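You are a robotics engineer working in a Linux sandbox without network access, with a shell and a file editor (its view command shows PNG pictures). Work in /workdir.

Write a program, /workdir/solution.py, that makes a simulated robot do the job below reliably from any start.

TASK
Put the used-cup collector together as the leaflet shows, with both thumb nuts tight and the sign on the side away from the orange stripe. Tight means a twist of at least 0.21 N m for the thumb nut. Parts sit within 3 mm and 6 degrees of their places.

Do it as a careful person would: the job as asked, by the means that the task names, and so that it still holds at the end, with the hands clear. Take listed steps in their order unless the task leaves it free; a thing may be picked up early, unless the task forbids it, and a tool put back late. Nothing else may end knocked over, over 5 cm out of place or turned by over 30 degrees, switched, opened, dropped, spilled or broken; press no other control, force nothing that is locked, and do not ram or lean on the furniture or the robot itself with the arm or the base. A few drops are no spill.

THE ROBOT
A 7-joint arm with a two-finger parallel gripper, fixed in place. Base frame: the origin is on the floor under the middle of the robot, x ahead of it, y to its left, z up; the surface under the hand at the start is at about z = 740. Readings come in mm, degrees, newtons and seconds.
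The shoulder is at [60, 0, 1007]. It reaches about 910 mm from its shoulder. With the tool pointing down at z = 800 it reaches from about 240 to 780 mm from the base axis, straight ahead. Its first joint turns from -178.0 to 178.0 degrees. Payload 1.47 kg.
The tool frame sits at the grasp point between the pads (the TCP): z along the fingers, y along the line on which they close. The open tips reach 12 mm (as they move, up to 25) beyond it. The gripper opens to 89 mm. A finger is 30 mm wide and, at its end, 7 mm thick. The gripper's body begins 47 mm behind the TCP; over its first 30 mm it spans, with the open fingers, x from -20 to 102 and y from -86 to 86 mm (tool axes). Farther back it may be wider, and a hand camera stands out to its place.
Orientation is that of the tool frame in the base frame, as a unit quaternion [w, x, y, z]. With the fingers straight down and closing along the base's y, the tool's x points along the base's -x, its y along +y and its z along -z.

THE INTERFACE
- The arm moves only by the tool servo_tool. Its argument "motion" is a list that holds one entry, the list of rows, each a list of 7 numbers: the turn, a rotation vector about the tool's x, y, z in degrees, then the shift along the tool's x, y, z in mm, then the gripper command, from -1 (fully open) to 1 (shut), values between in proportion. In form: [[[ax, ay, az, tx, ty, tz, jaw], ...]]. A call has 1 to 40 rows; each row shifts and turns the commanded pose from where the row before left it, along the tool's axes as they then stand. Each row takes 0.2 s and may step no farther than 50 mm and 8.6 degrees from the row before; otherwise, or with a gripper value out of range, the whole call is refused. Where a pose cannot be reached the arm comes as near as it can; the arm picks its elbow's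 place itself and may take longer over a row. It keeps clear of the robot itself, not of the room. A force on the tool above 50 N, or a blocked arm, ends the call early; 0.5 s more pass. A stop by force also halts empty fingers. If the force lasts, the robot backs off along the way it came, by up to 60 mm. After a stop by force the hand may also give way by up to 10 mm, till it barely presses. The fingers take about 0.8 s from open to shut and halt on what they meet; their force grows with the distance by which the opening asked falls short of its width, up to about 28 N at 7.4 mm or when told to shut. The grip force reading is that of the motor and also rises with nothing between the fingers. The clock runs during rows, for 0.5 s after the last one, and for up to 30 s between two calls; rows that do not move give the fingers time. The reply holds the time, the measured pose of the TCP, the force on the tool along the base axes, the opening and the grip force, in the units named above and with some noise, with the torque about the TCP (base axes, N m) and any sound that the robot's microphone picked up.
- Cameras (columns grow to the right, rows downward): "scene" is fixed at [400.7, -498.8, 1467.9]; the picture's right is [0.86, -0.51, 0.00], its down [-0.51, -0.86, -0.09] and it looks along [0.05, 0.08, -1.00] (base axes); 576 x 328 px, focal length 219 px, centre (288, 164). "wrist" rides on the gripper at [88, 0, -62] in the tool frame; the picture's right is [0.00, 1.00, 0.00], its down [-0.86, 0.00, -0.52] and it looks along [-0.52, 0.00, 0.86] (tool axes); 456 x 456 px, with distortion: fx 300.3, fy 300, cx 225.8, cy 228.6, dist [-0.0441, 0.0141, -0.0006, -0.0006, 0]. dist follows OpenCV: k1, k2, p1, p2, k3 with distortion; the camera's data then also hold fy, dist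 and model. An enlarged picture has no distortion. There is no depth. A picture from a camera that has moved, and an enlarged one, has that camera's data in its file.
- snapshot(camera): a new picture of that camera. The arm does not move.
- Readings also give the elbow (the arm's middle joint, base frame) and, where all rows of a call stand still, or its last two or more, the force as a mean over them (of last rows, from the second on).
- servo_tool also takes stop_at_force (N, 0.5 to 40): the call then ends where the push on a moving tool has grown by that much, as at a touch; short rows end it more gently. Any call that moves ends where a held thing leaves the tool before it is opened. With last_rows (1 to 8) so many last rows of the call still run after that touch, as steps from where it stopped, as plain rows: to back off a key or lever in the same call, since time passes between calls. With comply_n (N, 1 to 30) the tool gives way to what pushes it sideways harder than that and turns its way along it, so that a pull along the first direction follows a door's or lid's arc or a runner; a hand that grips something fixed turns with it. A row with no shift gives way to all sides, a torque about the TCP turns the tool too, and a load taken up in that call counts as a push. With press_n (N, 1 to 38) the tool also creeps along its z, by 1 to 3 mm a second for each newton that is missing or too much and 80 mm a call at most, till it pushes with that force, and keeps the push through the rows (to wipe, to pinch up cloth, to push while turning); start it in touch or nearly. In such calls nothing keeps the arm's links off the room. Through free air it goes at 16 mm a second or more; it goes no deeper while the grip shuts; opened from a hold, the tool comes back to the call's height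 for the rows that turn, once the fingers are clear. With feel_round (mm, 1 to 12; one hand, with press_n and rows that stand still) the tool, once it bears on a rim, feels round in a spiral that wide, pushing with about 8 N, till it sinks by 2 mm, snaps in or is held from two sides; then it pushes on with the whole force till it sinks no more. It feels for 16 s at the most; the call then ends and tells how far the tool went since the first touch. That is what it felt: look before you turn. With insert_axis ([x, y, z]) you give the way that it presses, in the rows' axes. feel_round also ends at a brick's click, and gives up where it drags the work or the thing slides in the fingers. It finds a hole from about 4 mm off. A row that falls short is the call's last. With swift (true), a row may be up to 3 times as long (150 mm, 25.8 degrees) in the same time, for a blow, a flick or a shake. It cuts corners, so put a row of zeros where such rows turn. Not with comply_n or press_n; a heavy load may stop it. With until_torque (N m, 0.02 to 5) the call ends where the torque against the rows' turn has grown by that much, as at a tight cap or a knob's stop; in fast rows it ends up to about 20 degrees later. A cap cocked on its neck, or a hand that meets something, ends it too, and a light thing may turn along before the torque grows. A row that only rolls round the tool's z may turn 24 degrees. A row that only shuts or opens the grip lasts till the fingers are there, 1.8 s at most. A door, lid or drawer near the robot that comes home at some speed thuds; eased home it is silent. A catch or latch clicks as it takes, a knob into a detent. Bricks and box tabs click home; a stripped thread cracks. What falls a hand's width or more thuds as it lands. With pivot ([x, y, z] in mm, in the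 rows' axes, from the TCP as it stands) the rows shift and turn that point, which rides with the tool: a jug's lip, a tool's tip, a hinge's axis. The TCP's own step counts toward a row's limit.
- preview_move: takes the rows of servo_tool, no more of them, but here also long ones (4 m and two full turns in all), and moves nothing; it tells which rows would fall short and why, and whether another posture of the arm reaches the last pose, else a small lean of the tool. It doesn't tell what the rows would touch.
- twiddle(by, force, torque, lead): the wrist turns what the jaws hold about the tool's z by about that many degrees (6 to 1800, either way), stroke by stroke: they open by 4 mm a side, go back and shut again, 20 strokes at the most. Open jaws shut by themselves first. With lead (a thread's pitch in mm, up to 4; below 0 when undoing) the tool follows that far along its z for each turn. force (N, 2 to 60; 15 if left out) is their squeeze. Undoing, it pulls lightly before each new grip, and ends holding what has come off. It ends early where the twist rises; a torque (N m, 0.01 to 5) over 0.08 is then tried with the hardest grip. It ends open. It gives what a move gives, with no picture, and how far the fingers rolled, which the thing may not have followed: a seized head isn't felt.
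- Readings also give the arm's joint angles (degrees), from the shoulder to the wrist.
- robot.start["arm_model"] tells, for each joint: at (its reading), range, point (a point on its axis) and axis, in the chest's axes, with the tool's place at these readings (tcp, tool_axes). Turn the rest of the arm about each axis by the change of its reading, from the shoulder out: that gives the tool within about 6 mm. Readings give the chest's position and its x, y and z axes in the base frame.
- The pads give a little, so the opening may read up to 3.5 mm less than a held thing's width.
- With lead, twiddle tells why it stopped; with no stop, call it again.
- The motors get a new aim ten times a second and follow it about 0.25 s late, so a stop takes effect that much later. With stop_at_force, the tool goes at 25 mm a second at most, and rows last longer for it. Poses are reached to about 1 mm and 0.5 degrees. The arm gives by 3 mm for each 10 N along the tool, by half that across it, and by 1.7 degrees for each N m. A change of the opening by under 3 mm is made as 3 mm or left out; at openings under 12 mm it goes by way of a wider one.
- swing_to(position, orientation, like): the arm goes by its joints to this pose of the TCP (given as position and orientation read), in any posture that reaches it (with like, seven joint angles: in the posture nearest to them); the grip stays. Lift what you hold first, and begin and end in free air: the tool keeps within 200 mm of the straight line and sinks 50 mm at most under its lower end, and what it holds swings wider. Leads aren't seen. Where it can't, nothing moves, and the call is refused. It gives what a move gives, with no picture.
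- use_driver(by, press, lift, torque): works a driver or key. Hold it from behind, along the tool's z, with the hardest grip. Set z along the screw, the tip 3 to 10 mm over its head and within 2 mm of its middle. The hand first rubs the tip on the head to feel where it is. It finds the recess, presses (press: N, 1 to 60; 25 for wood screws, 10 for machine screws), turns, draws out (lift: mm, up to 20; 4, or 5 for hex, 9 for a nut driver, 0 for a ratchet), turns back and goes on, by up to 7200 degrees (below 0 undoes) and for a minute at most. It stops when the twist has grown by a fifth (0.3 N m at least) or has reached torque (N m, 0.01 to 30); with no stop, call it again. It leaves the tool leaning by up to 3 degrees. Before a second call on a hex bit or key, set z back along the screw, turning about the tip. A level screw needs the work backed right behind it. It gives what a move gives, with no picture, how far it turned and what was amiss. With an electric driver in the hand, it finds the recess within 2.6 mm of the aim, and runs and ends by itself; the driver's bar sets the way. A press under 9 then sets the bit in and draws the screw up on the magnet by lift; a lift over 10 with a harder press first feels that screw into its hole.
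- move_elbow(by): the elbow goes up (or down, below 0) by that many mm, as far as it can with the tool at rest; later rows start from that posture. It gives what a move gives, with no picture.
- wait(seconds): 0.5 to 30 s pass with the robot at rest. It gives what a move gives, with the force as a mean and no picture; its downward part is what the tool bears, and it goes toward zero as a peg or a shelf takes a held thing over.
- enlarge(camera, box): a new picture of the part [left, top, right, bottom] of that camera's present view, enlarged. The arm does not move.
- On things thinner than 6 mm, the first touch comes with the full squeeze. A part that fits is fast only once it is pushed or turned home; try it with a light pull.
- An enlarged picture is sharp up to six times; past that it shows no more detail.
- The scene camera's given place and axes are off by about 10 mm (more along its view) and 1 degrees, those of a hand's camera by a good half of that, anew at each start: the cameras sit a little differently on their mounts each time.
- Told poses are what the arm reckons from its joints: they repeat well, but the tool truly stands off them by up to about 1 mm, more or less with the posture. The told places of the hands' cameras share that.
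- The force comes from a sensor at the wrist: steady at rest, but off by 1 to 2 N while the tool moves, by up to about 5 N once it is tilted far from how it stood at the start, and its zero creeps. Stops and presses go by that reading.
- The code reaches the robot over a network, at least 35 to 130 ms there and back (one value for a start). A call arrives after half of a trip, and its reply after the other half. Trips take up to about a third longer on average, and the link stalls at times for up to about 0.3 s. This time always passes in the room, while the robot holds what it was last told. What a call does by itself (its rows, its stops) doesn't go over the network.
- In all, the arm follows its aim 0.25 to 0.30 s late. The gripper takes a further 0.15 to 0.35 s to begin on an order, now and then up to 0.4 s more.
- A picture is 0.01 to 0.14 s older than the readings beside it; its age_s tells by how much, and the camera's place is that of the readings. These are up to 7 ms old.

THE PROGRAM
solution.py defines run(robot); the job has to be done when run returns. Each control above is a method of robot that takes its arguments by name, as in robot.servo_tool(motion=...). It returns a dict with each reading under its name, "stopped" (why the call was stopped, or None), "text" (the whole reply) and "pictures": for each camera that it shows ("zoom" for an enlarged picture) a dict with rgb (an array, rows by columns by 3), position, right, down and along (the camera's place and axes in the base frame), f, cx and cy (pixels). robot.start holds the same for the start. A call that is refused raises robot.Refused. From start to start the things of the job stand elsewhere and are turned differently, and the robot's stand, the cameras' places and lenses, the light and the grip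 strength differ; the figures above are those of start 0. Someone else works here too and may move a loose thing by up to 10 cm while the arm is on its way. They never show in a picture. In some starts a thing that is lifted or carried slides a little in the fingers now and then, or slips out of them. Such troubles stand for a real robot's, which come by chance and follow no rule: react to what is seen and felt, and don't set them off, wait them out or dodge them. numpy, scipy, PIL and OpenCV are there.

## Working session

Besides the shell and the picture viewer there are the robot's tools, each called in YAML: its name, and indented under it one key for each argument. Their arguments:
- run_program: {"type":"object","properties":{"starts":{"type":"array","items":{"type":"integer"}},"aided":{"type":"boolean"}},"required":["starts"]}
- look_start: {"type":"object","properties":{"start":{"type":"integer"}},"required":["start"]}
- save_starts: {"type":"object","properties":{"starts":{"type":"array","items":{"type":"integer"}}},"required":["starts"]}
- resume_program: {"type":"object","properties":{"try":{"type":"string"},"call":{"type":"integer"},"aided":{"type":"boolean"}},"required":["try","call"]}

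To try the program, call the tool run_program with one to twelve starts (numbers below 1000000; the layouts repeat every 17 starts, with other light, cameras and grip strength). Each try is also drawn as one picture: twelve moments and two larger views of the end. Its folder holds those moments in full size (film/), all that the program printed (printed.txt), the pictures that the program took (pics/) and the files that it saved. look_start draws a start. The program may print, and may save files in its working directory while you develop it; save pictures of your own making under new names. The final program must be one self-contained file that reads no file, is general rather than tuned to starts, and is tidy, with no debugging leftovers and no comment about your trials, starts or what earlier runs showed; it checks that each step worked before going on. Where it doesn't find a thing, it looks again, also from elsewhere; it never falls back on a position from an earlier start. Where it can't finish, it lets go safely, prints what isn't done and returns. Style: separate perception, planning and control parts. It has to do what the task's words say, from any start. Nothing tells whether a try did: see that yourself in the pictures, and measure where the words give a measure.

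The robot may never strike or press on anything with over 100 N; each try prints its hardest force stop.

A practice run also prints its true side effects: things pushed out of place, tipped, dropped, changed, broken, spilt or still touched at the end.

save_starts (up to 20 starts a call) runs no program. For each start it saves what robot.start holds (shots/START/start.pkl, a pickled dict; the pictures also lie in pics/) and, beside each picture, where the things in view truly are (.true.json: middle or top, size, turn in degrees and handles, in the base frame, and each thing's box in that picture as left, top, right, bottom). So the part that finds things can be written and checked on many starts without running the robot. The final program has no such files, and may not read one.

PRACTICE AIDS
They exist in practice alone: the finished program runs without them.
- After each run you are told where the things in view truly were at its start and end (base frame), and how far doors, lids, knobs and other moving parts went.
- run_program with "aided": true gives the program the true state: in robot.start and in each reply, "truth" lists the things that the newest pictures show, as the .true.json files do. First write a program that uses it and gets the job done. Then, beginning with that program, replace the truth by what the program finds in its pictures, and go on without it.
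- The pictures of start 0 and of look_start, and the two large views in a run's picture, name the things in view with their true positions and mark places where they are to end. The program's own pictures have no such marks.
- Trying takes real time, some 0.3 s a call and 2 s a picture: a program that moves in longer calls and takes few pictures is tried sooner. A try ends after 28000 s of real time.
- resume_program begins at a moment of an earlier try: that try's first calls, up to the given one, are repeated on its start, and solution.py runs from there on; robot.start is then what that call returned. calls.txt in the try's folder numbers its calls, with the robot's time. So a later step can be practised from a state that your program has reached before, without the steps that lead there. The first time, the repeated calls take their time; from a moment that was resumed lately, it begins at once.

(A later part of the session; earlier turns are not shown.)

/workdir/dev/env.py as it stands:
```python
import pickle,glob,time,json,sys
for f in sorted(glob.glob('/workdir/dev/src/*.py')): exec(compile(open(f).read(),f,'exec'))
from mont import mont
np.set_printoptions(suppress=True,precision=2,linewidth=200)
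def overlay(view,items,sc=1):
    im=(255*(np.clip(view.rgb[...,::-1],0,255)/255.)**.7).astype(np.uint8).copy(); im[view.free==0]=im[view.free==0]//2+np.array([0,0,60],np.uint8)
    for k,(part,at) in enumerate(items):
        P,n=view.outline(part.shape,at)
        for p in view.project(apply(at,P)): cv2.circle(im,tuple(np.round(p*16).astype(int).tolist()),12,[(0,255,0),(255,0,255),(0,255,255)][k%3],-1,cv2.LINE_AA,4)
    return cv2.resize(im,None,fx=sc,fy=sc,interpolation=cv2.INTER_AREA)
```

View /workdir/runs/047_start170/film.png

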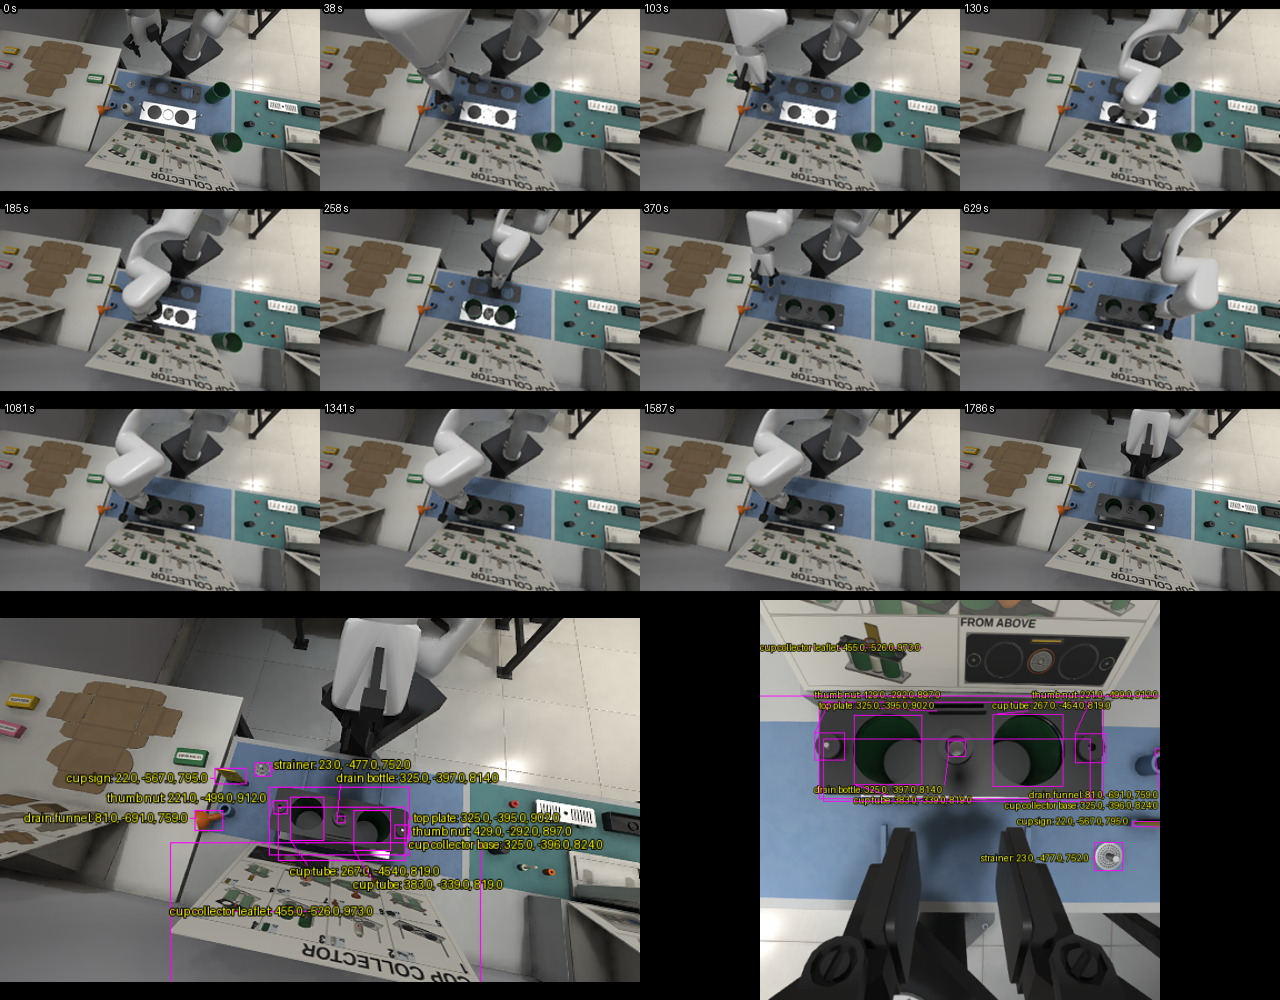

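```bash
cd /workdir; md5sum solution.py dev/final_solution.py runs/047_start170/solution.py; ls runs/047_start170; cat runs/047_start170/printed.txt | head -40; sed -n 280,360p runs/047_start170/calls.txt | cut -c1-170
```

```text
962fb634e58a6c8aefd3f1803ebc046f  solution.py
962fb634e58a6c8aefd3f1803ebc046f  dev/final_solution.py
962fb634e58a6c8aefd3f1803ebc046f  runs/047_start170/solution.py
calls.txt
film
film.png
pics
printed.txt
solution.py
Trying again: the thumb nut is not where it was.
Trying again: a thumb nut does not run down its thread.
Trying again: a thumb nut does not run down its thread.
Trying again: a thumb nut does not run down its thread.
Trying again: a thumb nut does not run down its thread.
Trying again: a thumb nut does not run down its thread.
Trying again: a thumb nut does not run down its thread.
Stopped: a thumb nut does not run down its thread. Not done: the thumb nuts, the funnel, the strainer, the sign.
280 480.1 s wait
281 480.2 s enlarge
282 481.9 s servo_tool
283 484.3 s servo_tool
284 485.7 s servo_tool
285 488.0 s servo_tool
286 489.1 s wait
287 489.2 s enlarge
288 490.6 s servo_tool
289 492.2 s swing_to
290 493.1 s servo_tool
291 494.8 s servo_tool
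292 558.6 s twiddle
293 559.7 s wait
294 559.8 s enlarge
295 561.1 s servo_tool
296 562.2 s servo_tool
297 563.9 s swing_to
298 564.7 s servo_tool
299 566.4 s servo_tool
300 629.4 s twiddle
301 630.4 s wait
302 630.5 s enlarge
303 631.8 s servo_tool
304 632.9 s servo_tool
305 634.5 s swing_to
306 635.4 s servo_tool
307 637.0 s servo_tool
308 679.2 s twiddle
309 680.3 s wait
310 680.4 s enlarge
311 681.6 s servo_tool
312 682.7 s servo_tool
313 685.0 s swing_to
314 685.9 s servo_tool
315 687.7 s servo_tool
316 751.3 s twiddle
317 752.4 s wait
318 752.5 s enlarge
319 753.7 s servo_tool
320 754.8 s servo_tool
321 756.5 s swing_to
322 757.4 s servo_tool
323 759.2 s servo_tool
324 768.1 s twiddle
325 769.2 s wait
326 769.3 s enlarge
327 771.1 s servo_tool
328 772.2 s wait
329 773.9 s servo_tool
330 777.9 s swing_to
331 778.8 s servo_tool
332 780.4 s servo_tool
333 844.3 s twiddle
334 845.4 s wait
335 845.5 s enlarge
336 846.7 s servo_tool
337 847.8 s servo_tool
338 849.6 s swing_to
339 850.4 s servo_tool
340 852.1 s servo_tool
341 916.9 s twiddle
342 917.9 s wait
343 918.0 s enlarge
344 919.3 s servo_tool
345 920.4 s servo_tool
346 922.2 s swing_to
347 923.0 s servo_tool
348 924.7 s servo_tool
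349 933.7 s twiddle
350 934.7 s wait
351 934.8 s enlarge
352 936.8 s servo_tool
353 937.8 s wait
354 939.3 s servo_tool
355 943.3 s swing_to
356 944.2 s servo_tool
357 945.8 s servo_tool
358 1009.4 s twiddle
359 1010.5 s wait
360 1010.5 s enlarge
```

```bash
cd /workdir/dev; ls src; cat src/h_job.py
```

```text
a_geometry.py
b_shapes.py
c_parts.py
d_perception.py
e_kinematics.py
f_planning.py
g_control.py
h_job.py
# ============================================================================
# The job
# ============================================================================

class Bench:
    """The robot at its table: it moves about freely and keeps track of where things are."""
    ABOVE = (180, 31)  # (facing, lean) at which the hand camera looks straight down
    ALL_SIDES = (ABOVE, (270, 10), (90, 10), (0, 5))
    LOW_SIDES = (ABOVE, (270, -5), (90, -5))

    def __init__(self, robot):
        self.kinematics = Kinematics(robot.start)
        self.arm = Arm(robot, self.kinematics)
        self.camera = Camera(robot.start["pictures"]["wrist"], self.kinematics.tool)
        self.scene = self.planner = self.base = None
        self.held = self.grip = self.hold = None  # the thing in the fingers, its grip, its pose in the tool frame
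        self.patience = 60                        # how many more places it will search for things that have left theirs

    # ---- moving and looking ----

    def riding(self):
        """Points on everything that moves with the tool."""
        points = hand_points(self.arm.opening)
        return np.vstack([points, apply(self.hold, self.held.part.skin)]) if self.held else points

    def swing(self, joints):
        if not self.arm.swing(joints):
            raise Trouble(f"the arm was stopped on its way ({self.arm.stopped})")

    def move(self, goal, step=25.):
        if not self.arm.move(goal, step):
            raise Trouble(f"the arm was stopped on its way ({self.arm.stopped})")

    def travel(self, goal):
        task = self.arm.aim, self.arm.joints, goal, self.riding()
        route = self.held and self.planner.low_route(*task, self.held.part, self.hold) or self.planner.route(*task)
        if route is None:
            raise Trouble("there is no free way for the arm")
        if not np.allclose(route[0], self.arm.aim):
            self.move(route[0])
        for joints in route[1]:
            self.swing(joints)
        self.move(goal)

    def look(self, points=None):
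        """A picture of these points, or of all that the hand camera sees."""
        self.arm.rest()
        whole = [0, 0, self.camera.width, self.camera.width]
        box = whole if points is None else self.camera.box_around(self.arm.tool, points)
        return View(self.camera, self.arm.picture(box), self.arm.tool[:3, 3], self.arm.opening)

    def look_from(self, target, distance, sides, points=None, blockers=()):
        """Pictures of the target from about these sides (facing on the site, lean), as far as the arm gets there."""
        views = []
        for facing, lean in sides:
            facing += heading(self.scene.site[:3, 0])
            tool = self.planner.viewpoint(target, distance, facing, lean, self.riding(), blockers)
            if tool is not None:
                self.travel(tool)
                views.append(self.look(points))
        return views

    def others(self, thing):
        """All things but this one, with the held thing where it is now."""
        if self.held:
            self.held.at = self.arm.tool @ self.hold
        return [other for other in self.scene.things + [self.held] if other and other is not thing]

    # ---- finding things ----

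    def find_base(self):
        """Sweeps the table with the camera till the base is seen; sets up the scene around it."""
        foot = self.kinematics.shoulder * [1, 1, 0]
        self.move(shifted(self.arm.aim, max(TABLE + 370 - self.arm.aim[2, 3], 0) * Z))
        first = heading(self.arm.tool[:3, 3] - foot)
        for radius, aside in itertools.product((430, 520), (0, -25, 25, -50, 50, -80, 80)):
            bearing = first + aside
            joints = self.kinematics.solve(hand(foot + turn(Z, bearing) @ [radius, 0, TABLE + 370], bearing + 180, 31))
            if joints is None:
                continue
            self.swing(joints)
            view = self.look()
            places = grid(pose([*view.pose[:2, 3], TABLE]), (-340, 340), (-340, 340), 8)
            for guess in candidates([view], BASE, ways_to_lie(BASE, np.eye(4)), places, 8, 1, 2):
                sighting = measure([view], BASE, guess, slack(8, 4, .7, 3))
                if sighting.edges > .6 and sighting.in_view > .4:
                    site = levelled(sighting.at)
                    if site[:3, 0] @ (site[:3, 3] - foot) < 0:
                        site = site @ HALF_TURN
                    self.camera.set_balance(view, apply(sighting.at, BASE.flecks))
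                    self.scene = Scene(site, self.kinematics.shoulder)
                    self.planner = Planner(self.kinematics, self.scene, self.camera)
                    self.base = Thing(BASE, site)
                    self.scene.things.append(self.base)
                    return self.look()
        raise Trouble("the base is nowhere to be seen")

    def survey(self):
        """Looks over the table, sets the camera right by the base, and finds all parts."""
        views = [self.find_base()]
        site = self.scene.site
        self.scene.unseen = [(Bulk((560, 900), (0, 140), (10, 0)), site)]
        for x, y, distance, side in ((-20, 290, 420, self.ABOVE), (-20, 30, 380, (270, 0)), (-20, 0, 380, self.ABOVE),
                                     (-20, -280, 400, self.ABOVE), (110, -320, 380, self.ABOVE),
                                     (-30, -260, 420, (270, 5)), (0, -30, 380, (90, 0)), (-40, 260, 420, (90, 5))):
            views += self.look_from(apply(site, (x, y, 20)), distance, [side])
        for spread in slack(9, 5, .7, 2), slack(3, 3, .7, 1):
            sightings = [(view, measure([view], BASE, self.base.at, spread)) for view in views]
            good = [(view, seen.at) for view, seen in sightings if seen.edges > .5 and seen.in_view > .7]
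            if len(good) < 3:
                raise Trouble("the base does not show well enough to set the camera by it")
            self.base.at = calibrate(self.camera, good, levelled(self.base.at))
        note("calibration", len(good), twist_of(self.camera.mount), twist_of(self.base.at))
        self.scene.place_fittings(levelled(self.base.at))
        self.search_table(views)
        self.scene.unseen = []
        note("things", len(views), [(t.part.name, twist_of(inverse(self.base.at) @ t.at).round().tolist()) for t in self.scene.things])

    def take_stock(self, views):
        """Notes the missing parts that these pictures show; True if none is missing any more."""
        for part, count in KIT.items():
            missing = count - len(self.scene.of(part))
            for at in find(views, part, self.scene.open_table(6), 6, self.scene.things, missing) if missing else ():
                self.scene.things.append(Thing(part, at))
        return all(len(self.scene.of(part)) == count for part, count in KIT.items())

    def search_table(self, views):
        """Adds pictures from all over the table to these, till every part is found."""
        for side in self.ALL_SIDES[:3]:
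            if len(views) > 5 and self.take_stock(views):
                return
            for x, y in (120, 320), (-100, 300), (-140, 0), (-100, -300), (140, -320):
                views += self.look_from(apply(self.scene.site, (x, y, 20)), 360, [side])
        self.take_stock(views)

    def find_stripe(self):
        """Turns the base's frame so that its x points away from the orange stripe."""
        front, plain = apply(self.base.at, [(-58, y, z) for y in (-70, 70) for z in (-10, 30)]), 0
        for facing in 50, -50, 25, -25:
            for view in self.look_from(front.mean(0), 330, [(facing, -20)], front):
                orange, in_view = stripe_share(view, self.base.at)
                note("stripe", orange, in_view, view=view)
                if in_view > .5 and orange > .5:
                    return
                plain += in_view > .5
        if plain < 2:
            raise Trouble("the front of the base does not show")
        self.base.at = self.base.at @ HALF_TURN

    def check_collector(self):
        """Sees that the base stands where it stood, following it if not, and that what was fitted is still on it."""
        built = self.scene.built()
        whole, rest = joined(built), [thing for thing in self.scene.things if thing not in built]
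        middle, views = apply(self.base.at, 60 * Z), []
        for sides in self.ALL_SIDES[:1], self.ALL_SIDES[1:]:
            views += self.look_from(middle, 400, sides)
            guesses = [self.base.at]
            if len(views) > 1:
                ways = [pose(self.base.at[2, 3] * Z, self.base.at[:3, :3] @ turn(Z, a)) for a in range(-32, 33, 4)]
                places = grid(pose(middle * [1, 1, 0]), (-120, 121), (-120, 121), 6)
                guesses += candidates(views, whole, ways, places, 6, 2)
            best = max((measure(views, whole, guess, slack(4, .1, .02, 2), rest) for guess in guesses if views),
                       key=lambda sighting: sighting.merit, default=None)
            if best: note("collector", best, whole, twist_of(inverse(self.base.at) @ best.at), view=views[-1])
            if best and best.merit > (.55 if len(views) == 1 else .4):
                break
        else:
            raise Trouble("the base is nowhere to be seen")
        if not same_pose(BASE, best.at, self.base.at, 1.2, .5):
            self.scene.shift_built(best.at @ inverse(self.base.at))
        for thing in () if any(thing.part is PLATE for thing in built) else built[1:]:
            sighting = measure(views, thing.part, thing.at, slack(1, 1, 1, 1), self.others(thing))
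            note("still there", sighting, thing.part)
            if sighting.edges < .35 and sighting.in_view > .3:
                thing.loose = thing.doubtful = True
                raise Setback(f"the {thing.part.name} has left its place")

    def locate(self, thing):
        """Measures a loose thing from above, and searches for it and its neighbours if they are not as they were."""
        near = [other for other in self.scene.things if other.loose and other is not thing
                and np.linalg.norm(other.middle - thing.middle) < 170]
        for view in [] if thing.doubtful else self.look_from(thing.middle, 250 + .4 * thing.part.size, [self.ABOVE]):
            for other in [thing] + near:
                spread = slack(4, 3, 3, 3) if other.part is PLATE else slack(4, 1.5, 2, 5)
                sighting = measure([view], other.part, other.at, spread, self.others(other))
                if other is thing: note("locate", sighting, other.part, view=view)
                if other is not thing:
                    other.doubtful = sighting.merit < .3 and sighting.in_view > .7
                elif sighting.merit > (.5 if thing.part.size > 100 else .6) and (thing.upright or thing.part is SIGN):
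                    thing.at = right_way_round([view], thing.part, sighting.at)
                else:
                    thing.doubtful = True
        if thing.doubtful:
            anew = np.random.default_rng(self.patience).uniform(-35, 35, 3) * [1, 1, 0]  # other viewpoints each time
            places = sorted(grid(self.scene.site, (-130, 131), (-600, 601), 240) + anew,
                            key=lambda place: (self.scene.strayed(place), np.linalg.norm(place - thing.middle)))
            if not self.search(thing, [thing.middle] + places):
                raise Trouble(f"the {thing.part.name} is nowhere to be seen")
        for other in near:
            if other.doubtful:
                self.search(other, [other.middle])

    def search(self, thing, places):
        """Looks for a thing that has been moved or has fallen, around these places in turn; True if it is found."""
        def worth(sighting):
            """A find counts for less among other people's things, and where it came to nothing before."""
            doubts = sum(same_pose(thing.part, sighting.at, at, 15, 181) for at in thing.finds)
            return sighting.merit * .9 ** (doubts + self.scene.strayed(apply(sighting.at, thing.part.middle)))

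        found = []
        for place in places[:self.patience]:
            self.patience -= 1
            found += self.look_around(thing, place)
            if any(worth(sighting) > .57 for sighting in found):
                break
        if found:
            thing.at, thing.doubtful = max(found, key=worth).at, False
            thing.finds.append(thing.at)
        return bool(found)

    def look_around(self, thing, place):
        """What looks like the thing around this place, also on a closer look."""
        centre, others = np.r_[place[:2], TABLE + 70], [other for other in self.others(thing) if not other.doubtful]
        region = centre + list(itertools.product((-170, 170), (-170, 170), (-70, 60)))
        views = self.look_from(centre, 400, self.ALL_SIDES, region)
        hints = [thing.at] + [between(at, thing.at, share) for at in thing.finds[-1:] for share in (0, .3, .6)]
        guesses = find_fallen(views, thing, centre, 150, 6, others, hints)
        for view in views: note("search", *[x for g in guesses[:3] for x in (g, thing.part)], view=view)
        found = []
        for guess in guesses[:4]:
            if guess.merit > max([.25] + [.85 * sighting.merit for sighting in found]):
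                middle = apply(guess.at, thing.part.middle)
                around = middle + (thing.part.size / 2 + 15) * np.r_[np.eye(3), -np.eye(3)]
                views = self.look_from(middle, 200 + .5 * thing.part.size, self.LOW_SIDES, around, others)
                closer = find_fallen(views, thing, middle, 12, 3, others, [guess.at])[:1]
                for view in views: note("examined", *[x for g in closer for x in (g, thing.part)], view=view)
                found += [sighting for sighting in closer if sighting.merit > .55]
        return found


class Assembly(Bench):
    """Builds the collector step by step."""
    TRIES = 7
    TWIST, LEAST_TWIST = .3, .25  # N m: what the nuts are tightened with, and the least that passes
    MOST_GAP = 3                  # that a picture may show under a nut which is down
    MOST_LEAN = 2.3               # of the sign in its slot

    def keep_trying(self, step):
        """Repeats a step, clearing up after each trouble, till it goes through."""
        for attempt in range(self.TRIES):
            try:
                if attempt:
                    self.recover()
                return step()
            except Trouble as trouble:
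                note("TROUBLE", str(trouble))
                if attempt == self.TRIES - 1:
                    raise
                print(f"Trying again: {trouble}.")

    # ---- picking up ----

    def pick(self, thing, grip, hold, spin):
        """Takes the thing with this grasp, and lifts it."""
        arm, part, thing.at = self.arm, thing.part, thing.at @ spin
        thing.tried.append(thing.at @ hold)
        arm.set_fingers(grip.opening)
< truncated lines 276-334 >
...        self.hold = inverse(view.tool) @ best.at
        return view

    # ---- putting down ----

    def carrying_to(self, at):
        """The tool pose that brings the held thing to `at`, with as little turning as its shape allows."""
        now = self.arm.aim @ self.hold
        at = max((at @ spin for spin in spins(self.held.part)), key=lambda p: np.sum(p[:3, :3] * now[:3, :3]))
        if not self.held.part.symmetry:
            at = pose(at[:3, 3], turn_between(now[:3, 2], at[:3, 2]) @ now[:3, :3])
        return at @ inverse(self.hold)

    def bring_over(self, at, height):
        """Carries the held thing to this height above the pose `at`."""
        hold = inverse(self.hold)
        spin = self.planner.stance(self.held.part, shifted(at, 2 * Z), self.grip, hold, margin=.3)[1]
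        if spin is None:
            raise Trouble(f"the {self.held.part.name} cannot be put there as it is held")
        self.travel(shifted(at @ spin @ hold, height * Z))

    def lower(self, target, depth):
        """Lowers the held thing into a seat that is this deep; True if it went all the way down."""
        def standing_off():
            return apply(self.arm.tool @ self.hold - target, self.held.part.middle)[2]

        self.move(self.carrying_to(shifted(target, max(standing_off(), depth + 6) * Z)), 5)
        self.arm.feel(self.carrying_to(shifted(target, -3 * Z)), 5)
        note("lowered", twist_of(inverse(target) @ self.arm.tool @ self.hold), self.arm.stopped)
        if depth and standing_off() > 2 and self.arm.opening > 1:
            self.arm.search_hole(-Z, 4, 8)
            note("searched", twist_of(inverse(target) @ self.arm.tool @ self.hold), self.arm.stopped)
        if self.arm.opening < 1:
            raise Trouble(f"the {self.held.part.name} has left the fingers")
        return standing_off() < 2

    def insert(self, carrier, seat, depth):
        """Brings the held thing over its seat on the carrier and lowers it in; returns where the seat was seen."""
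        part = self.held.part
        self.bring_over(carrier.at @ seat, depth + 18)
        for _ in range(3):
            view = self.check_hold(apply(carrier.at @ seat, 1.3 * part.skin[part.skin[:, 2] < depth]))
            sighting = measure([view], carrier.part, carrier.at, slack(1.2, .3, .1, .2), self.others(carrier))
            note("carrier", sighting, carrier.part, twist_of(inverse(carrier.at) @ sighting.at), view=view)
            shows = sighting.edges > .5 and sighting.in_view > .15
            if not shows:
                whole = measure([view], joined(self.scene.built()), self.base.at, slack(1.2, .3, .1, .2), [self.held])
                note("whole", whole, BASE)
                if whole.edges < .25 and whole.in_view > .1:
                    raise Trouble("the collector is not where it was")
            target = (sighting.at if shows else carrier.at) @ seat
            if self.lower(target, depth):
                return target
            self.move(self.carrying_to(shifted(target, (depth + 18) * Z)), 10)
        raise Trouble(f"the {part.name} does not go in")

    def let_go(self):
        """Opens the fingers and draws them back."""
        self.held.at = self.arm.tool @ self.hold
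        self.arm.set_fingers(self.grip.opening)
        self.scene.things.append(self.held)
        self.held = None
        self.move(self.planner.way_out(self.arm.aim, 70, self.riding()), 10)

    def set_down(self, at):
        """Puts the held thing on the table, or back into its holder."""
        depth = HOLDER_DEPTH if self.held.part is SIGN and at[2, 2] > .97 else 0
        self.bring_over(at, depth + 25)
        with contextlib.suppress(Trouble):  # however it is held, it can be lowered by feel
            self.check_hold()
        self.lower(at, depth)
        self.held.doubtful = True
        self.let_go()

    def recover(self):
        """Gets the hand empty after a trouble."""
        self.arm.rest()
        if self.held and self.arm.opening < 1:
            note("dropped", self.held.part, apply(inverse(self.base.at), self.arm.tool[:3, 3]), view=self.look())
            thing, self.held = self.held, None
            thing.at = shifted(thing.source, (self.arm.tool @ self.hold - thing.source)[:3, 3] * [1, 1, 0])
            thing.doubtful, thing.tried = True, []
            self.scene.things.append(thing)
            self.move(self.planner.way_out(self.arm.aim, 70, self.riding()), 10)
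            self.arm.set_fingers(Arm.WIDEST)
        if self.held:
            self.set_down(self.held.source)

    # ---- the steps ----

    def fit(self, part, carrier, seat, depth):
        """Finds a loose part and puts it at its seat on the carrier, into which it goes by `depth`."""
        def attempt():
            if sum(thing.part in KIT for thing in self.scene.things) < sum(KIT.values()):
                self.search_table([])
            self.check_collector()
            place = carrier.at @ seat
            loose = [thing for thing in self.scene.of(part) if thing.loose]
            if not loose:
                raise Trouble(f"the {part.name} is nowhere to be seen")
            thing = min(loose, key=lambda other: np.linalg.norm(other.middle - place[:3, 3]))
            thing.seat = place
            self.locate(thing)
            if not seated(part, thing.at, place):
                self.take(thing)
                place = self.insert(carrier, seat, depth)
                self.let_go()
                view = self.look(thing.skin)
                sighting = measure([view], part, place, slack(1.5, 1.5, 1.5, 1.5), self.others(thing))
                note("fitted", sighting, part, twist_of(inverse(place) @ sighting.at), view=view)
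                if sighting.merit < .25 or not seated(part, sighting.at, place):
                    raise Trouble(f"the {part.name} does not seem to sit in its place")
                thing.at = sighting.at
            thing.at, thing.loose = thing.at if part is PLATE else place, False
            note("done", part)
            return thing

        fitted = [thing for thing in self.scene.of(part)
                  if not thing.loose and np.linalg.norm((thing.at - carrier.at @ seat)[:2, 3]) < 10]
        return fitted[0] if fitted else self.keep_trying(attempt)

    def take(self, thing):
        """Picks a thing up so that it can go to its seat.

        One that lies awkwardly is first set down another way, or pushed into the open.
        """
        for _ in range(6):
            resting = None if thing.part is PLATE else settled(thing.part, thing.at, self.base.at[2, 3])
            thing.at = thing.at if resting is None else resting
            if grasp := self.planner.grasp(thing, thing.seat):
                return self.pick(thing, *grasp)
            if stopover := self.planner.stopover(thing):
                note("stopover", thing.part, twist_of(inverse(self.base.at) @ stopover[0]))
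                self.pick(thing, *stopover[1])
                self.set_down(stopover[0])
                thing.tried = []
            elif stroke := self.planner.nudge(thing):
                self.nudge(thing, *stroke)
                self.check_collector()
            else:
                break
            self.locate(thing)
        thing.doubtful = True
        raise Trouble(f"there is no way to take the {thing.part.name}")

    def nudge(self, thing, first, way, dragging):
        """Pushes or drags a thing along gently with the shut fingers."""
        thing.tried.append(first)
        self.arm.set_fingers(0)
        self.travel(shifted(first, 50 * Z))
        thing.doubtful = True
        touches = not self.arm.feel(shifted(first, -9 * dragging * Z), 3)
        if touches == dragging:
            self.move(shifted(self.arm.aim, -1.2 * dragging * Z))
            begun = self.arm.tool
            self.arm.feel(shifted(self.arm.aim, way), 9 if dragging else 5)
            note("stroke", self.arm.stopped)
            thing.at = shifted(thing.at, (self.arm.tool - begun)[:3, 3] * [1, 1, 0])
            self.move(shifted(self.arm.aim, 3 * (Z if dragging else -unit(way))), 3)
        note("pushed", thing.part, dragging, way, (self.arm.tool - first)[:3, 3], self.arm.stopped, view=self.look())
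        self.move(shifted(self.arm.aim, 50 * Z), 10)
        self.arm.set_fingers(Arm.WIDEST)

    def straddle(self, thing):
        """Puts the open fingers round a fitted thing, as straight from above as may be."""
        grip = thing.part.grips[0]
        for hold, _ in self.planner.holds(thing.part, grip):
            spin = self.planner.stance(thing.part, thing.at, grip, hold, [thing], margin=.3)[1]
            if spin is not None:
                self.arm.set_fingers(grip.opening)
                self.travel(backed(thing.at @ spin @ hold, 40))
                return self.move(thing.at @ spin @ hold, 10)
        raise Trouble(f"the {thing.part.name} is out of reach")

    @staticmethod
    def gap_under(nut):
        return THREAD + (nut.at - nut.seat)[2, 3]

    def turn_nut(self, nut, turns, **options):
        """Turns a nut on its post and measures where that leaves it; returns why the turning stopped, if it did."""
        self.straddle(nut)
        self.arm.twiddle(360 * turns, lead=PITCH * np.sign(turns), **options)
        stopped = self.arm.stopped or ""
        view = self.look(nut.middle + 1.5 * (nut.skin - nut.middle))
        expected = shifted(nut.at, -min(turns * PITCH, self.gap_under(nut)) * Z)
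        sighting = measure([view], NUT, expected, slack(1.5, 3, .1, .1))
        nut.at = shifted(nut.at, (sighting.at - nut.at)[2, 3] * Z)
        note("turned", sighting, NUT, turns, stopped, "gap", self.gap_under(nut), view=view)
        self.move(backed(self.arm.aim, 40))
        return stopped

    def run_down(self, nut):
        """Turns a nut down its thread till it nearly meets the plate; bearing on it alone, it would lever it up."""
        while (gap := self.gap_under(nut)) > 1.7:
            self.turn_nut(nut, min((gap - 1) / PITCH, 2.5))
            if self.gap_under(nut) > gap - .1:
                if gap < self.MOST_GAP:
                    return
                self.turn_nut(nut, -.5)
                raise Trouble("a thumb nut does not run down its thread")

    def tighten(self, nut):
        stopped = self.turn_nut(nut, 2.5, torque=self.TWIST)
        told = re.search(r"about ([\d.]+) N m", stopped)
        if "torque asked for" not in stopped and not (told and float(told[1]) >= self.LEAST_TWIST):
            raise Trouble("a thumb nut has not taken the full twist")
        if self.gap_under(nut) > self.MOST_GAP:
            self.turn_nut(nut, -1)
            raise Trouble("a thumb nut is fast but not down on the plate")

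    def stand_straight(self, sign):
        """The sign has play in its slot: while it leans, one finger eases it just past upright."""
        self.straddle(sign)
        around, across, grip = self.arm.aim, sign.at[:3, 0], SIGN.grips[0]
        touch, past, pushed = (grip.opening - grip.width) / 2, dict.fromkeys(SIDES, 1.2), None
        for _ in range(9):
            view = self.look(sign.skin)
            guesses = [sign.at @ pose(rotation=turn(Y, angle)) for angle in (-3.5, 0, 3.5)]
            sighting = max((measure([view], SIGN, guess, np.array([.7, 1, .5, .5, 2, .5]), self.others(sign), sign.at)
                            for guess in guesses), key=lambda other: other.merit)
            lean = 90 - angle_between(sighting.at[:3, 2], across)
            note("straight", sighting, SIGN, lean, past, view=view)
            if abs(lean) < self.MOST_LEAN:
                break
            way = -1 if lean > 0 else 1
            if pushed:
                past[pushed] += .35 if way == pushed else -.5  # it fell back, or went over
            self.move(shifted(around, (touch - 7) * way * across), 3)
            self.move(shifted(around, (touch + past[way]) * way * across), .7)
            self.move(around, 3)
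            self.arm.rest(2)
            pushed = way
        self.move(backed(self.arm.aim, 50), 10)
        if abs(lean) >= self.MOST_LEAN:
            raise Trouble("the sign does not stay upright")

    def fit_tubes(self):
        for side in SIDES:
            self.fit(TUBE, self.base, pose((0, side * SPIGOT_Y, DECK)), 12)

    def fit_nuts(self):
        height = PLATE_FOOT + PLATE_TOP + THREAD
        seats = [pose((0, side * POST_Y, height)) for side in SIDES]
        first, second = [self.fit(NUT, self.base, seat, POST_TOP - height) for seat in seats]
        for action, nut in ((self.run_down, second), (self.run_down, first), (self.tighten, first),
                            (self.tighten, second), (self.tighten, first)):
            self.keep_trying(lambda: action(nut))

    def fit_sign(self):
        sign = self.fit(SIGN, self.scene.of(PLATE)[0], pose((SLOT_X, 0, PLATE_TOP)), SLOT_TOP - PLATE_TOP)
        self.keep_trying(lambda: self.stand_straight(sign))

    def steps(self):
        """The leaflet's steps in their order, as (name, action)."""
        def one(part):
            return self.scene.of(part)[0]

        return [
            ("finding the parts", lambda: self.keep_trying(self.survey)),
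            ("finding the stripe", lambda: self.keep_trying(self.find_stripe)),
            ("the drain bottle", lambda: self.fit(BOTTLE, self.base, pose((0, 0, DECK)), 8)),
            ("the cup tubes", self.fit_tubes),
            ("the top plate", lambda: self.fit(PLATE, self.base, pose((0, 0, PLATE_FOOT)), POST_TOP - PLATE_FOOT)),
            ("the thumb nuts", self.fit_nuts),
            ("the funnel", lambda: self.fit(FUNNEL, one(PLATE), pose((0, 0, COLLAR_TOP - SPOUT)), SPOUT)),
            ("the strainer", lambda: self.fit(STRAINER, one(FUNNEL), pose((0, 0, LEDGE)), 70 - LEDGE)),
            ("the sign", self.fit_sign)]

    def withdraw(self):
        """Puts down whatever is still held, and takes the hand clear of everything."""
        try:
            self.recover()
        except Trouble:
            if self.held:
                self.arm.feel(shifted(self.arm.aim, (TABLE - self.arm.aim[2, 3]) * Z), 4)
                self.let_go()
        if self.scene:
            self.look_from(apply(self.scene.site, (-60, 0, 100)), 380, [self.ABOVE])


def run(robot):
    job = Assembly(robot)
    steps, done, setbacks = job.steps(), 0, 0
    while done < len(steps):
        try:
            steps[done][1]()
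            done += 1
        except (Setback, Trouble, robot.Refused) as trouble:
            if not isinstance(trouble, Setback) or setbacks == job.TRIES:
                print(f"Stopped: {trouble}. Not done: {', '.join(name for name, _ in steps[done:])}.")
                break
            print(f"Going back: {trouble}.")
            done, setbacks = 2, setbacks + 1
    else:
        print("The collector is put together.")
    try:
        job.withdraw()
    except (Trouble, robot.Refused) as trouble:
        print(f"The hand could not be taken clear: {trouble}.")
```

```bash
cd /workdir/dev; P=../runs/047_start170/pics; ls $P | awk -F_ '$1>=255 && $1<=340' | grep png | tr '\n' ' '; cat mont.py; grep -n "THREAD\|PITCH\|POST_TOP\|PLATE_FOOT\|PLATE_TOP" src/c_parts.py | head -20; grep -n "def twiddle" -A14 src/g_control.py
```

```text
256_zoom.png 261_zoom.png 267_zoom.png 274_zoom.png 282_zoom.png 288_zoom.png 292_zoom.png 297_zoom.png 302_zoom.png 309_zoom.png 319_zoom.png 325_zoom.png 333_zoom.png import sys,cv2,numpy as np,os
def mont(ims,nc):
    ims=list(ims)
    h=max(i.shape[0] for i in ims); w=max(i.shape[1] for i in ims)
    ims=[cv2.copyMakeBorder(i,0,h-i.shape[0],0,w-i.shape[1],0) for i in ims]
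    while len(ims)%nc: ims=ims+[np.zeros_like(ims[0])]
    return np.vstack([np.hstack(ims[i:i+nc]) for i in range(0,len(ims),nc)])
if __name__=='__main__':
    out,nc,mode=sys.argv[1],int(sys.argv[2]),sys.argv[3]
    ims=[]
    for f in sys.argv[4:]:
        im=cv2.imread(f)
        if 'r' in mode: im=im[::-1,::-1].copy()
        if 'g' in mode: im=(255*(im/255.)**0.6).astype(np.uint8)
        if 'h' in mode: im=cv2.resize(im,None,fx=.5,fy=.5,interpolation=cv2.INTER_AREA)
        if 'l' in mode: cv2.putText(im,os.path.basename(f)[:-4],(3,14),0,0.5,(0,0,255),1)
        ims.append(im)
    cv2.imwrite(out,mont(ims,nc))
5:POST_TOP = 167.
6:PLATE_FOOT = DECK + 130
7:PLATE_TOP = 6.
13:THREAD = 7.5    # a nut drops onto its post till it stands this far above the plate
14:PITCH = 1.25
20:_POSTS = [Lathe([(0, DECK), (4, DECK), (4, POST_TOP - 1.2), (3, POST_TOP), (0, POST_TOP)],
22:_COLLAR = Lathe([(10.5, PLATE_TOP), (19, PLATE_TOP), (19, COLLAR_TOP), (12, COLLAR_TOP), (10.5, COLLAR_TOP - 1.5)],
25:SLOT = Shape(Block((10.8, 66.8), (PLATE_TOP, SLOT_TOP), (SLOT_X, 0), corner=2),
26:             Hole(Block((4.7, 60.7), (PLATE_TOP, SLOT_TOP), (SLOT_X, 0))))
28:COLLAR = Part("collar", Shape(_COLLAR), [Bulk((38,), (PLATE_TOP, COLLAR_TOP))], "dark")
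30:            [Bulk((116, 330), (0, DECK))] + [Bulk((11,), (0, POST_TOP), (0, side * POST_Y)) for side in SIDES]
44:             Shape(Block((110, 330), (1, PLATE_TOP), corner=12), _COLLAR, *SLOT.pieces,
45:                   *[Hole(disc(radius, 1, PLATE_TOP, (0, side * y)))
47:             [Bulk((110, 330), (0, PLATE_TOP)), Bulk((38,), (0, COLLAR_TOP)),
88:    def twiddle(self, by, **options):
89-        self._read(self.robot.twiddle(by=float(by), **options))
90-        self.aim, self.jaw = self.tool, float(np.clip(1 - 2 * self.opening / self.WIDEST, -1, 1))
91-
92-
```

```bash
cd /workdir/dev; P=../runs/047_start170/pics; ls $P | grep png | tr '\n' ' '; echo; grep -n enlarge ../runs/047_start170/calls.txt | awk '{print NR": "$0}' | tail -45
```

```text
000_scene.png 000_wrist.png 004_zoom.png 007_zoom.png 012_zoom.png 017_zoom.png 022_zoom.png 027_zoom.png 031_zoom.png 036_zoom.png 041_zoom.png 046_zoom.png 051_zoom.png 056_zoom.png 061_zoom.png 068_zoom.png 076_zoom.png 084_zoom.png 092_zoom.png 096_zoom.png 101_zoom.png 107_zoom.png 115_zoom.png 125_zoom.png 132_zoom.png 138_zoom.png 142_zoom.png 148_zoom.png 156_zoom.png 165_zoom.png 171_zoom.png 176_zoom.png 180_zoom.png 186_zoom.png 193_zoom.png 201_zoom.png 208_zoom.png 212_zoom.png 217_zoom.png 222_zoom.png 229_zoom.png 233_zoom.png 237_zoom.png 242_zoom.png 246_zoom.png 251_zoom.png 256_zoom.png 261_zoom.png 267_zoom.png 274_zoom.png 282_zoom.png 288_zoom.png 292_zoom.png 297_zoom.png 302_zoom.png 309_zoom.png 319_zoom.png 325_zoom.png 333_zoom.png 342_zoom.png 351_zoom.png 360_zoom.png 368_zoom.png 378_zoom.png 387_zoom.png 395_zoom.png 405_zoom.png 414_zoom.png 422_zoom.png 432_zoom.png 441_zoom.png 449_zoom.png 459_zoom.png 468_zoom.png 476_zoom.png 486_zoom.png 494_zoom.png 503_zoom.png 513_zoom.png 521_zoom.png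 530_zoom.png 539_zoom.png 
36: 182:182 300.5 s enlarge
37: 186:186 306.3 s enlarge
38: 191:191 315.9 s enlarge
39: 197:197 323.6 s enlarge
40: 201:201 330.7 s enlarge
41: 205:205 335.3 s enlarge
42: 209:209 342.0 s enlarge
43: 213:213 346.9 s enlarge
44: 217:217 372.7 s enlarge
45: 222:222 380.3 s enlarge
46: 227:227 388.5 s enlarge
47: 232:232 408.1 s enlarge
48: 239:239 416.4 s enlarge
49: 246:246 426.3 s enlarge
50: 252:252 436.1 s enlarge
51: 256:256 440.9 s enlarge
52: 260:260 447.1 s enlarge
53: 265:265 456.3 s enlarge
54: 272:272 464.7 s enlarge
55: 281:281 480.2 s enlarge
56: 287:287 489.2 s enlarge
57: 294:294 559.8 s enlarge
58: 302:302 630.5 s enlarge
59: 310:310 680.4 s enlarge
60: 318:318 752.5 s enlarge
61: 326:326 769.3 s enlarge
62: 335:335 845.5 s enlarge
63: 343:343 918.0 s enlarge
64: 351:351 934.8 s enlarge
65: 360:360 1010.5 s enlarge
66: 368:368 1082.6 s enlarge
67: 376:376 1099.4 s enlarge
68: 385:385 1176.0 s enlarge
69: 393:393 1249.2 s enlarge
70: 401:401 1265.9 s enlarge
71: 410:410 1342.4 s enlarge
72: 418:418 1413.8 s enlarge
73: 426:426 1430.7 s enlarge
74: 435:435 1507.7 s enlarge
75: 443:443 1580.7 s enlarge
76: 451:451 1597.5 s enlarge
77: 460:460 1675.1 s enlarge
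78: 468:468 1747.6 s enlarge
79: 476:476 1764.4 s enlarge
80: 484:484 1785.8 s enlarge
```

```bash
cd /workdir/dev; P=../runs/047_start170/pics; F=$(ls $P/*_zoom.png | sed -n '52,63p'); echo $F | tr ' ' '\n' | xargs -n1 basename | tr '\n' ' '; python mont.py /tmp/m170.png 4 gl $F; python -c "
import cv2;print(cv2.imread('/tmp/m170.png').shape)"
```

```text
297_zoom.png 302_zoom.png 309_zoom.png 319_zoom.png 325_zoom.png 333_zoom.png 342_zoom.png 351_zoom.png 360_zoom.png 368_zoom.png 378_zoom.png 387_zoom.png (1368, 1824, 3)
```

View /tmp/m170.png

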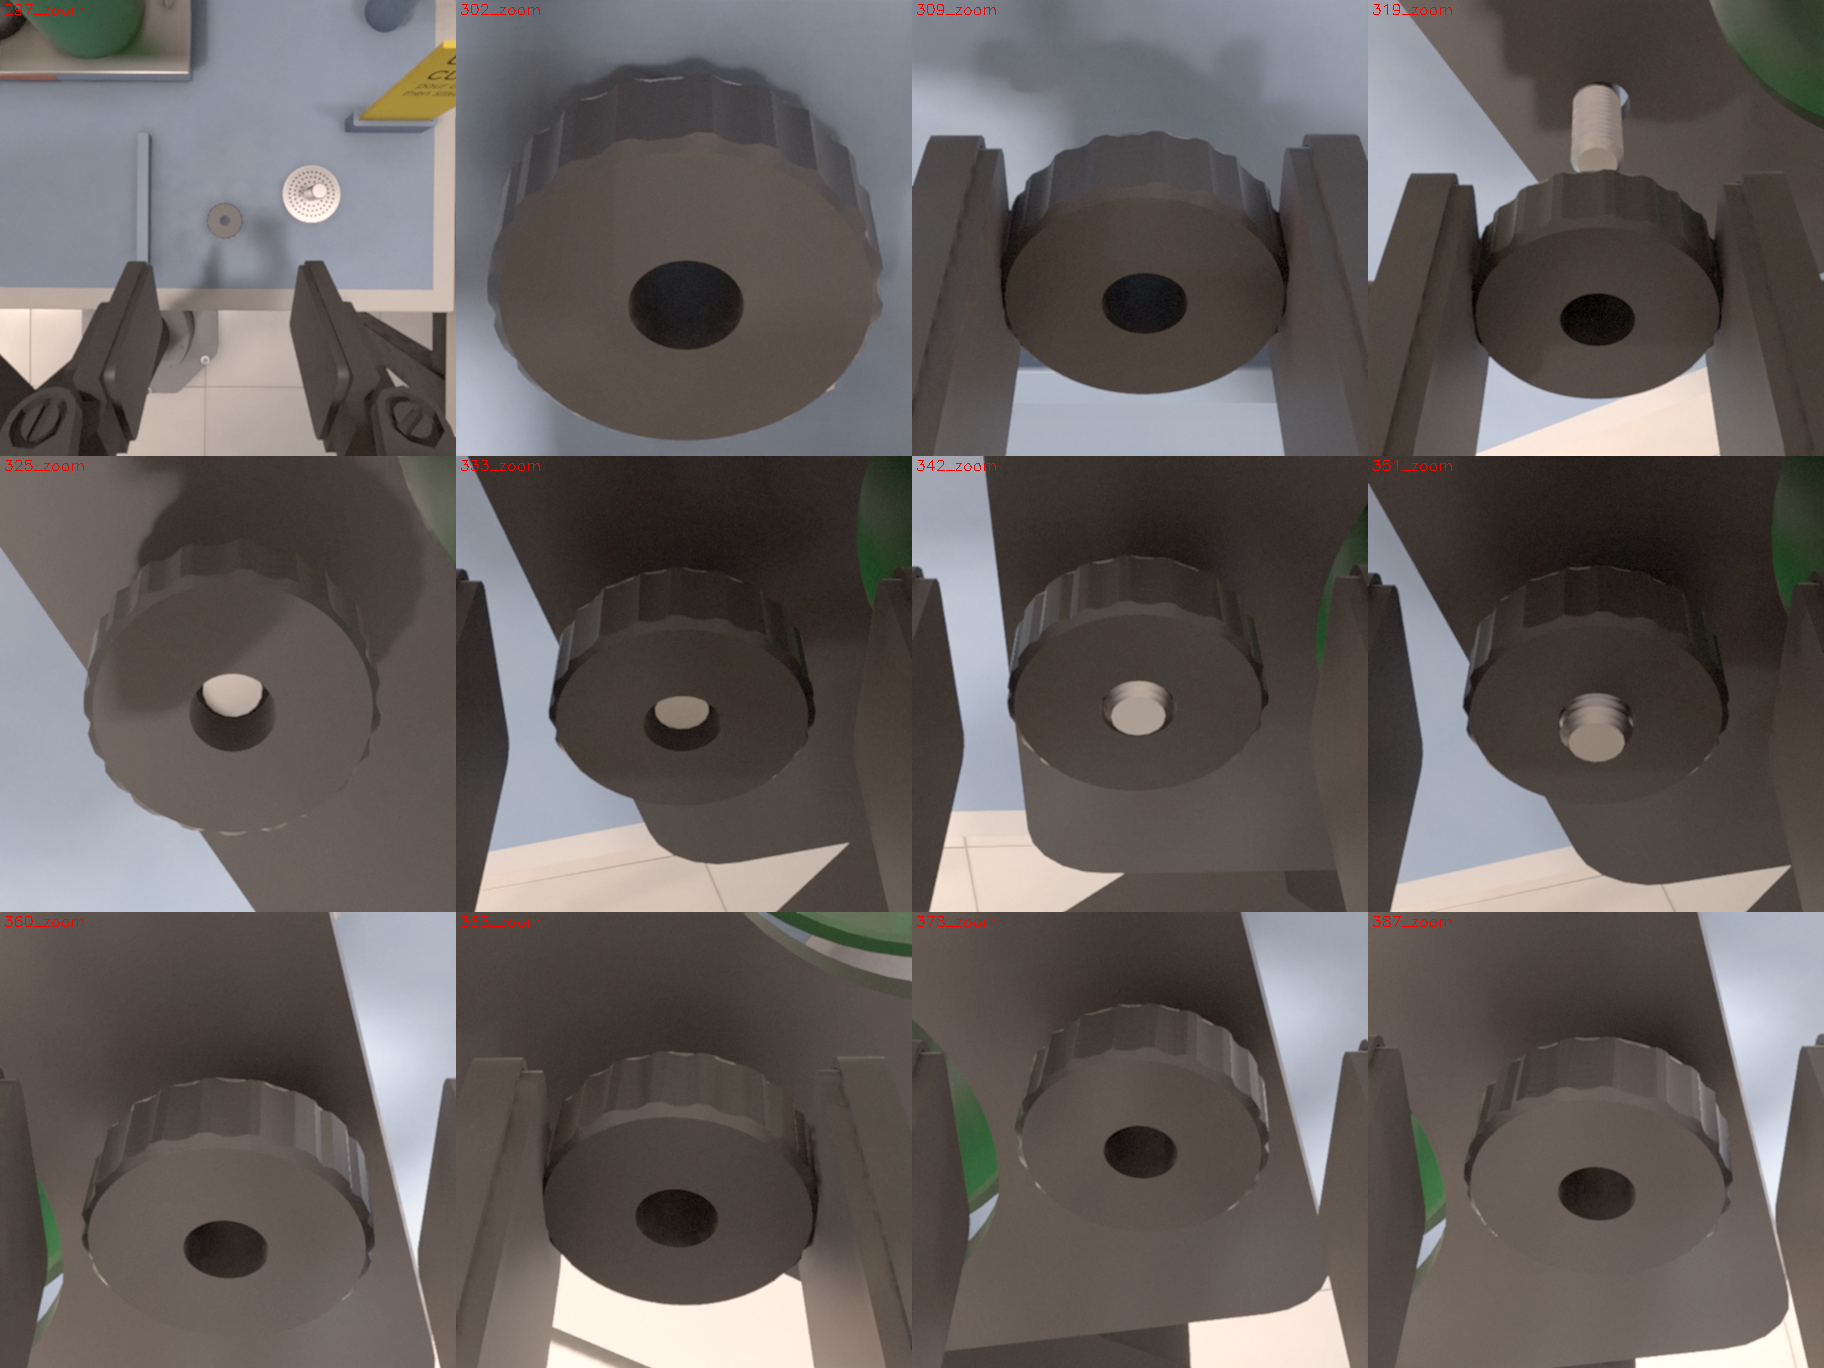

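```bash
cd /workdir/dev; cat rl.py | head -40; for d in ../runs/046_* ../runs/045_* ../runs/044_*; do echo == $d; grep -h "turned" $d/printed.txt | cut -c1-260; done | head -120
```

```text
from env import *
PARTS={p.name:p for p in list(globals().values()) if isinstance(p,Part)}
class Run:
    def __init__(s,name):
        s.dir=glob.glob(f'/workdir/runs/{name}*')[0]; s.D=pickle.load(open(s.dir+'/log.pkl','rb')); s.L=s.D['log']; st=s.D['start']
        s.K=Kinematics(st); s.cam=Camera(st['pictures']['wrist'],s.K.tool)
    def view(s,k):
        e=s.L[k]; s.cam.mount=e['mount']; s.cam.balance=e.get('balance',s.cam.balance); return View(s.cam,e['pic'],e['pic'].get('tcp',e['tool'][:3,3]),e['pic'].get('opening',e['opening']))
    def base(s,k): return [t for t in s.L[k]['things'] if t[0]=='base'][0][1]['at']
    def scene(s,k):
        e=s.L[k]; S=Scene(s.D['site'],s.K.shoulder)
        if any(n=='fittings' for n,d in e['things']): S.things=[]
        for n,d in e['things']:
            if n in PARTS: t=Thing(PARTS[n],None); t.__dict__.update(d); S.things.append(t)
        if not S.of(STAND): S.things.insert(1,Thing(STAND,S.things[0].at))
        s.cam.mount=e['mount']
        return S,Planner(s.K,S,s.cam)
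== ../runs/046_start164
== ../runs/046_start165
== ../runs/046_start166
== ../runs/046_start167
== ../runs/046_start168
== ../runs/046_start169
== ../runs/045_start162
== ../runs/044_start162
```

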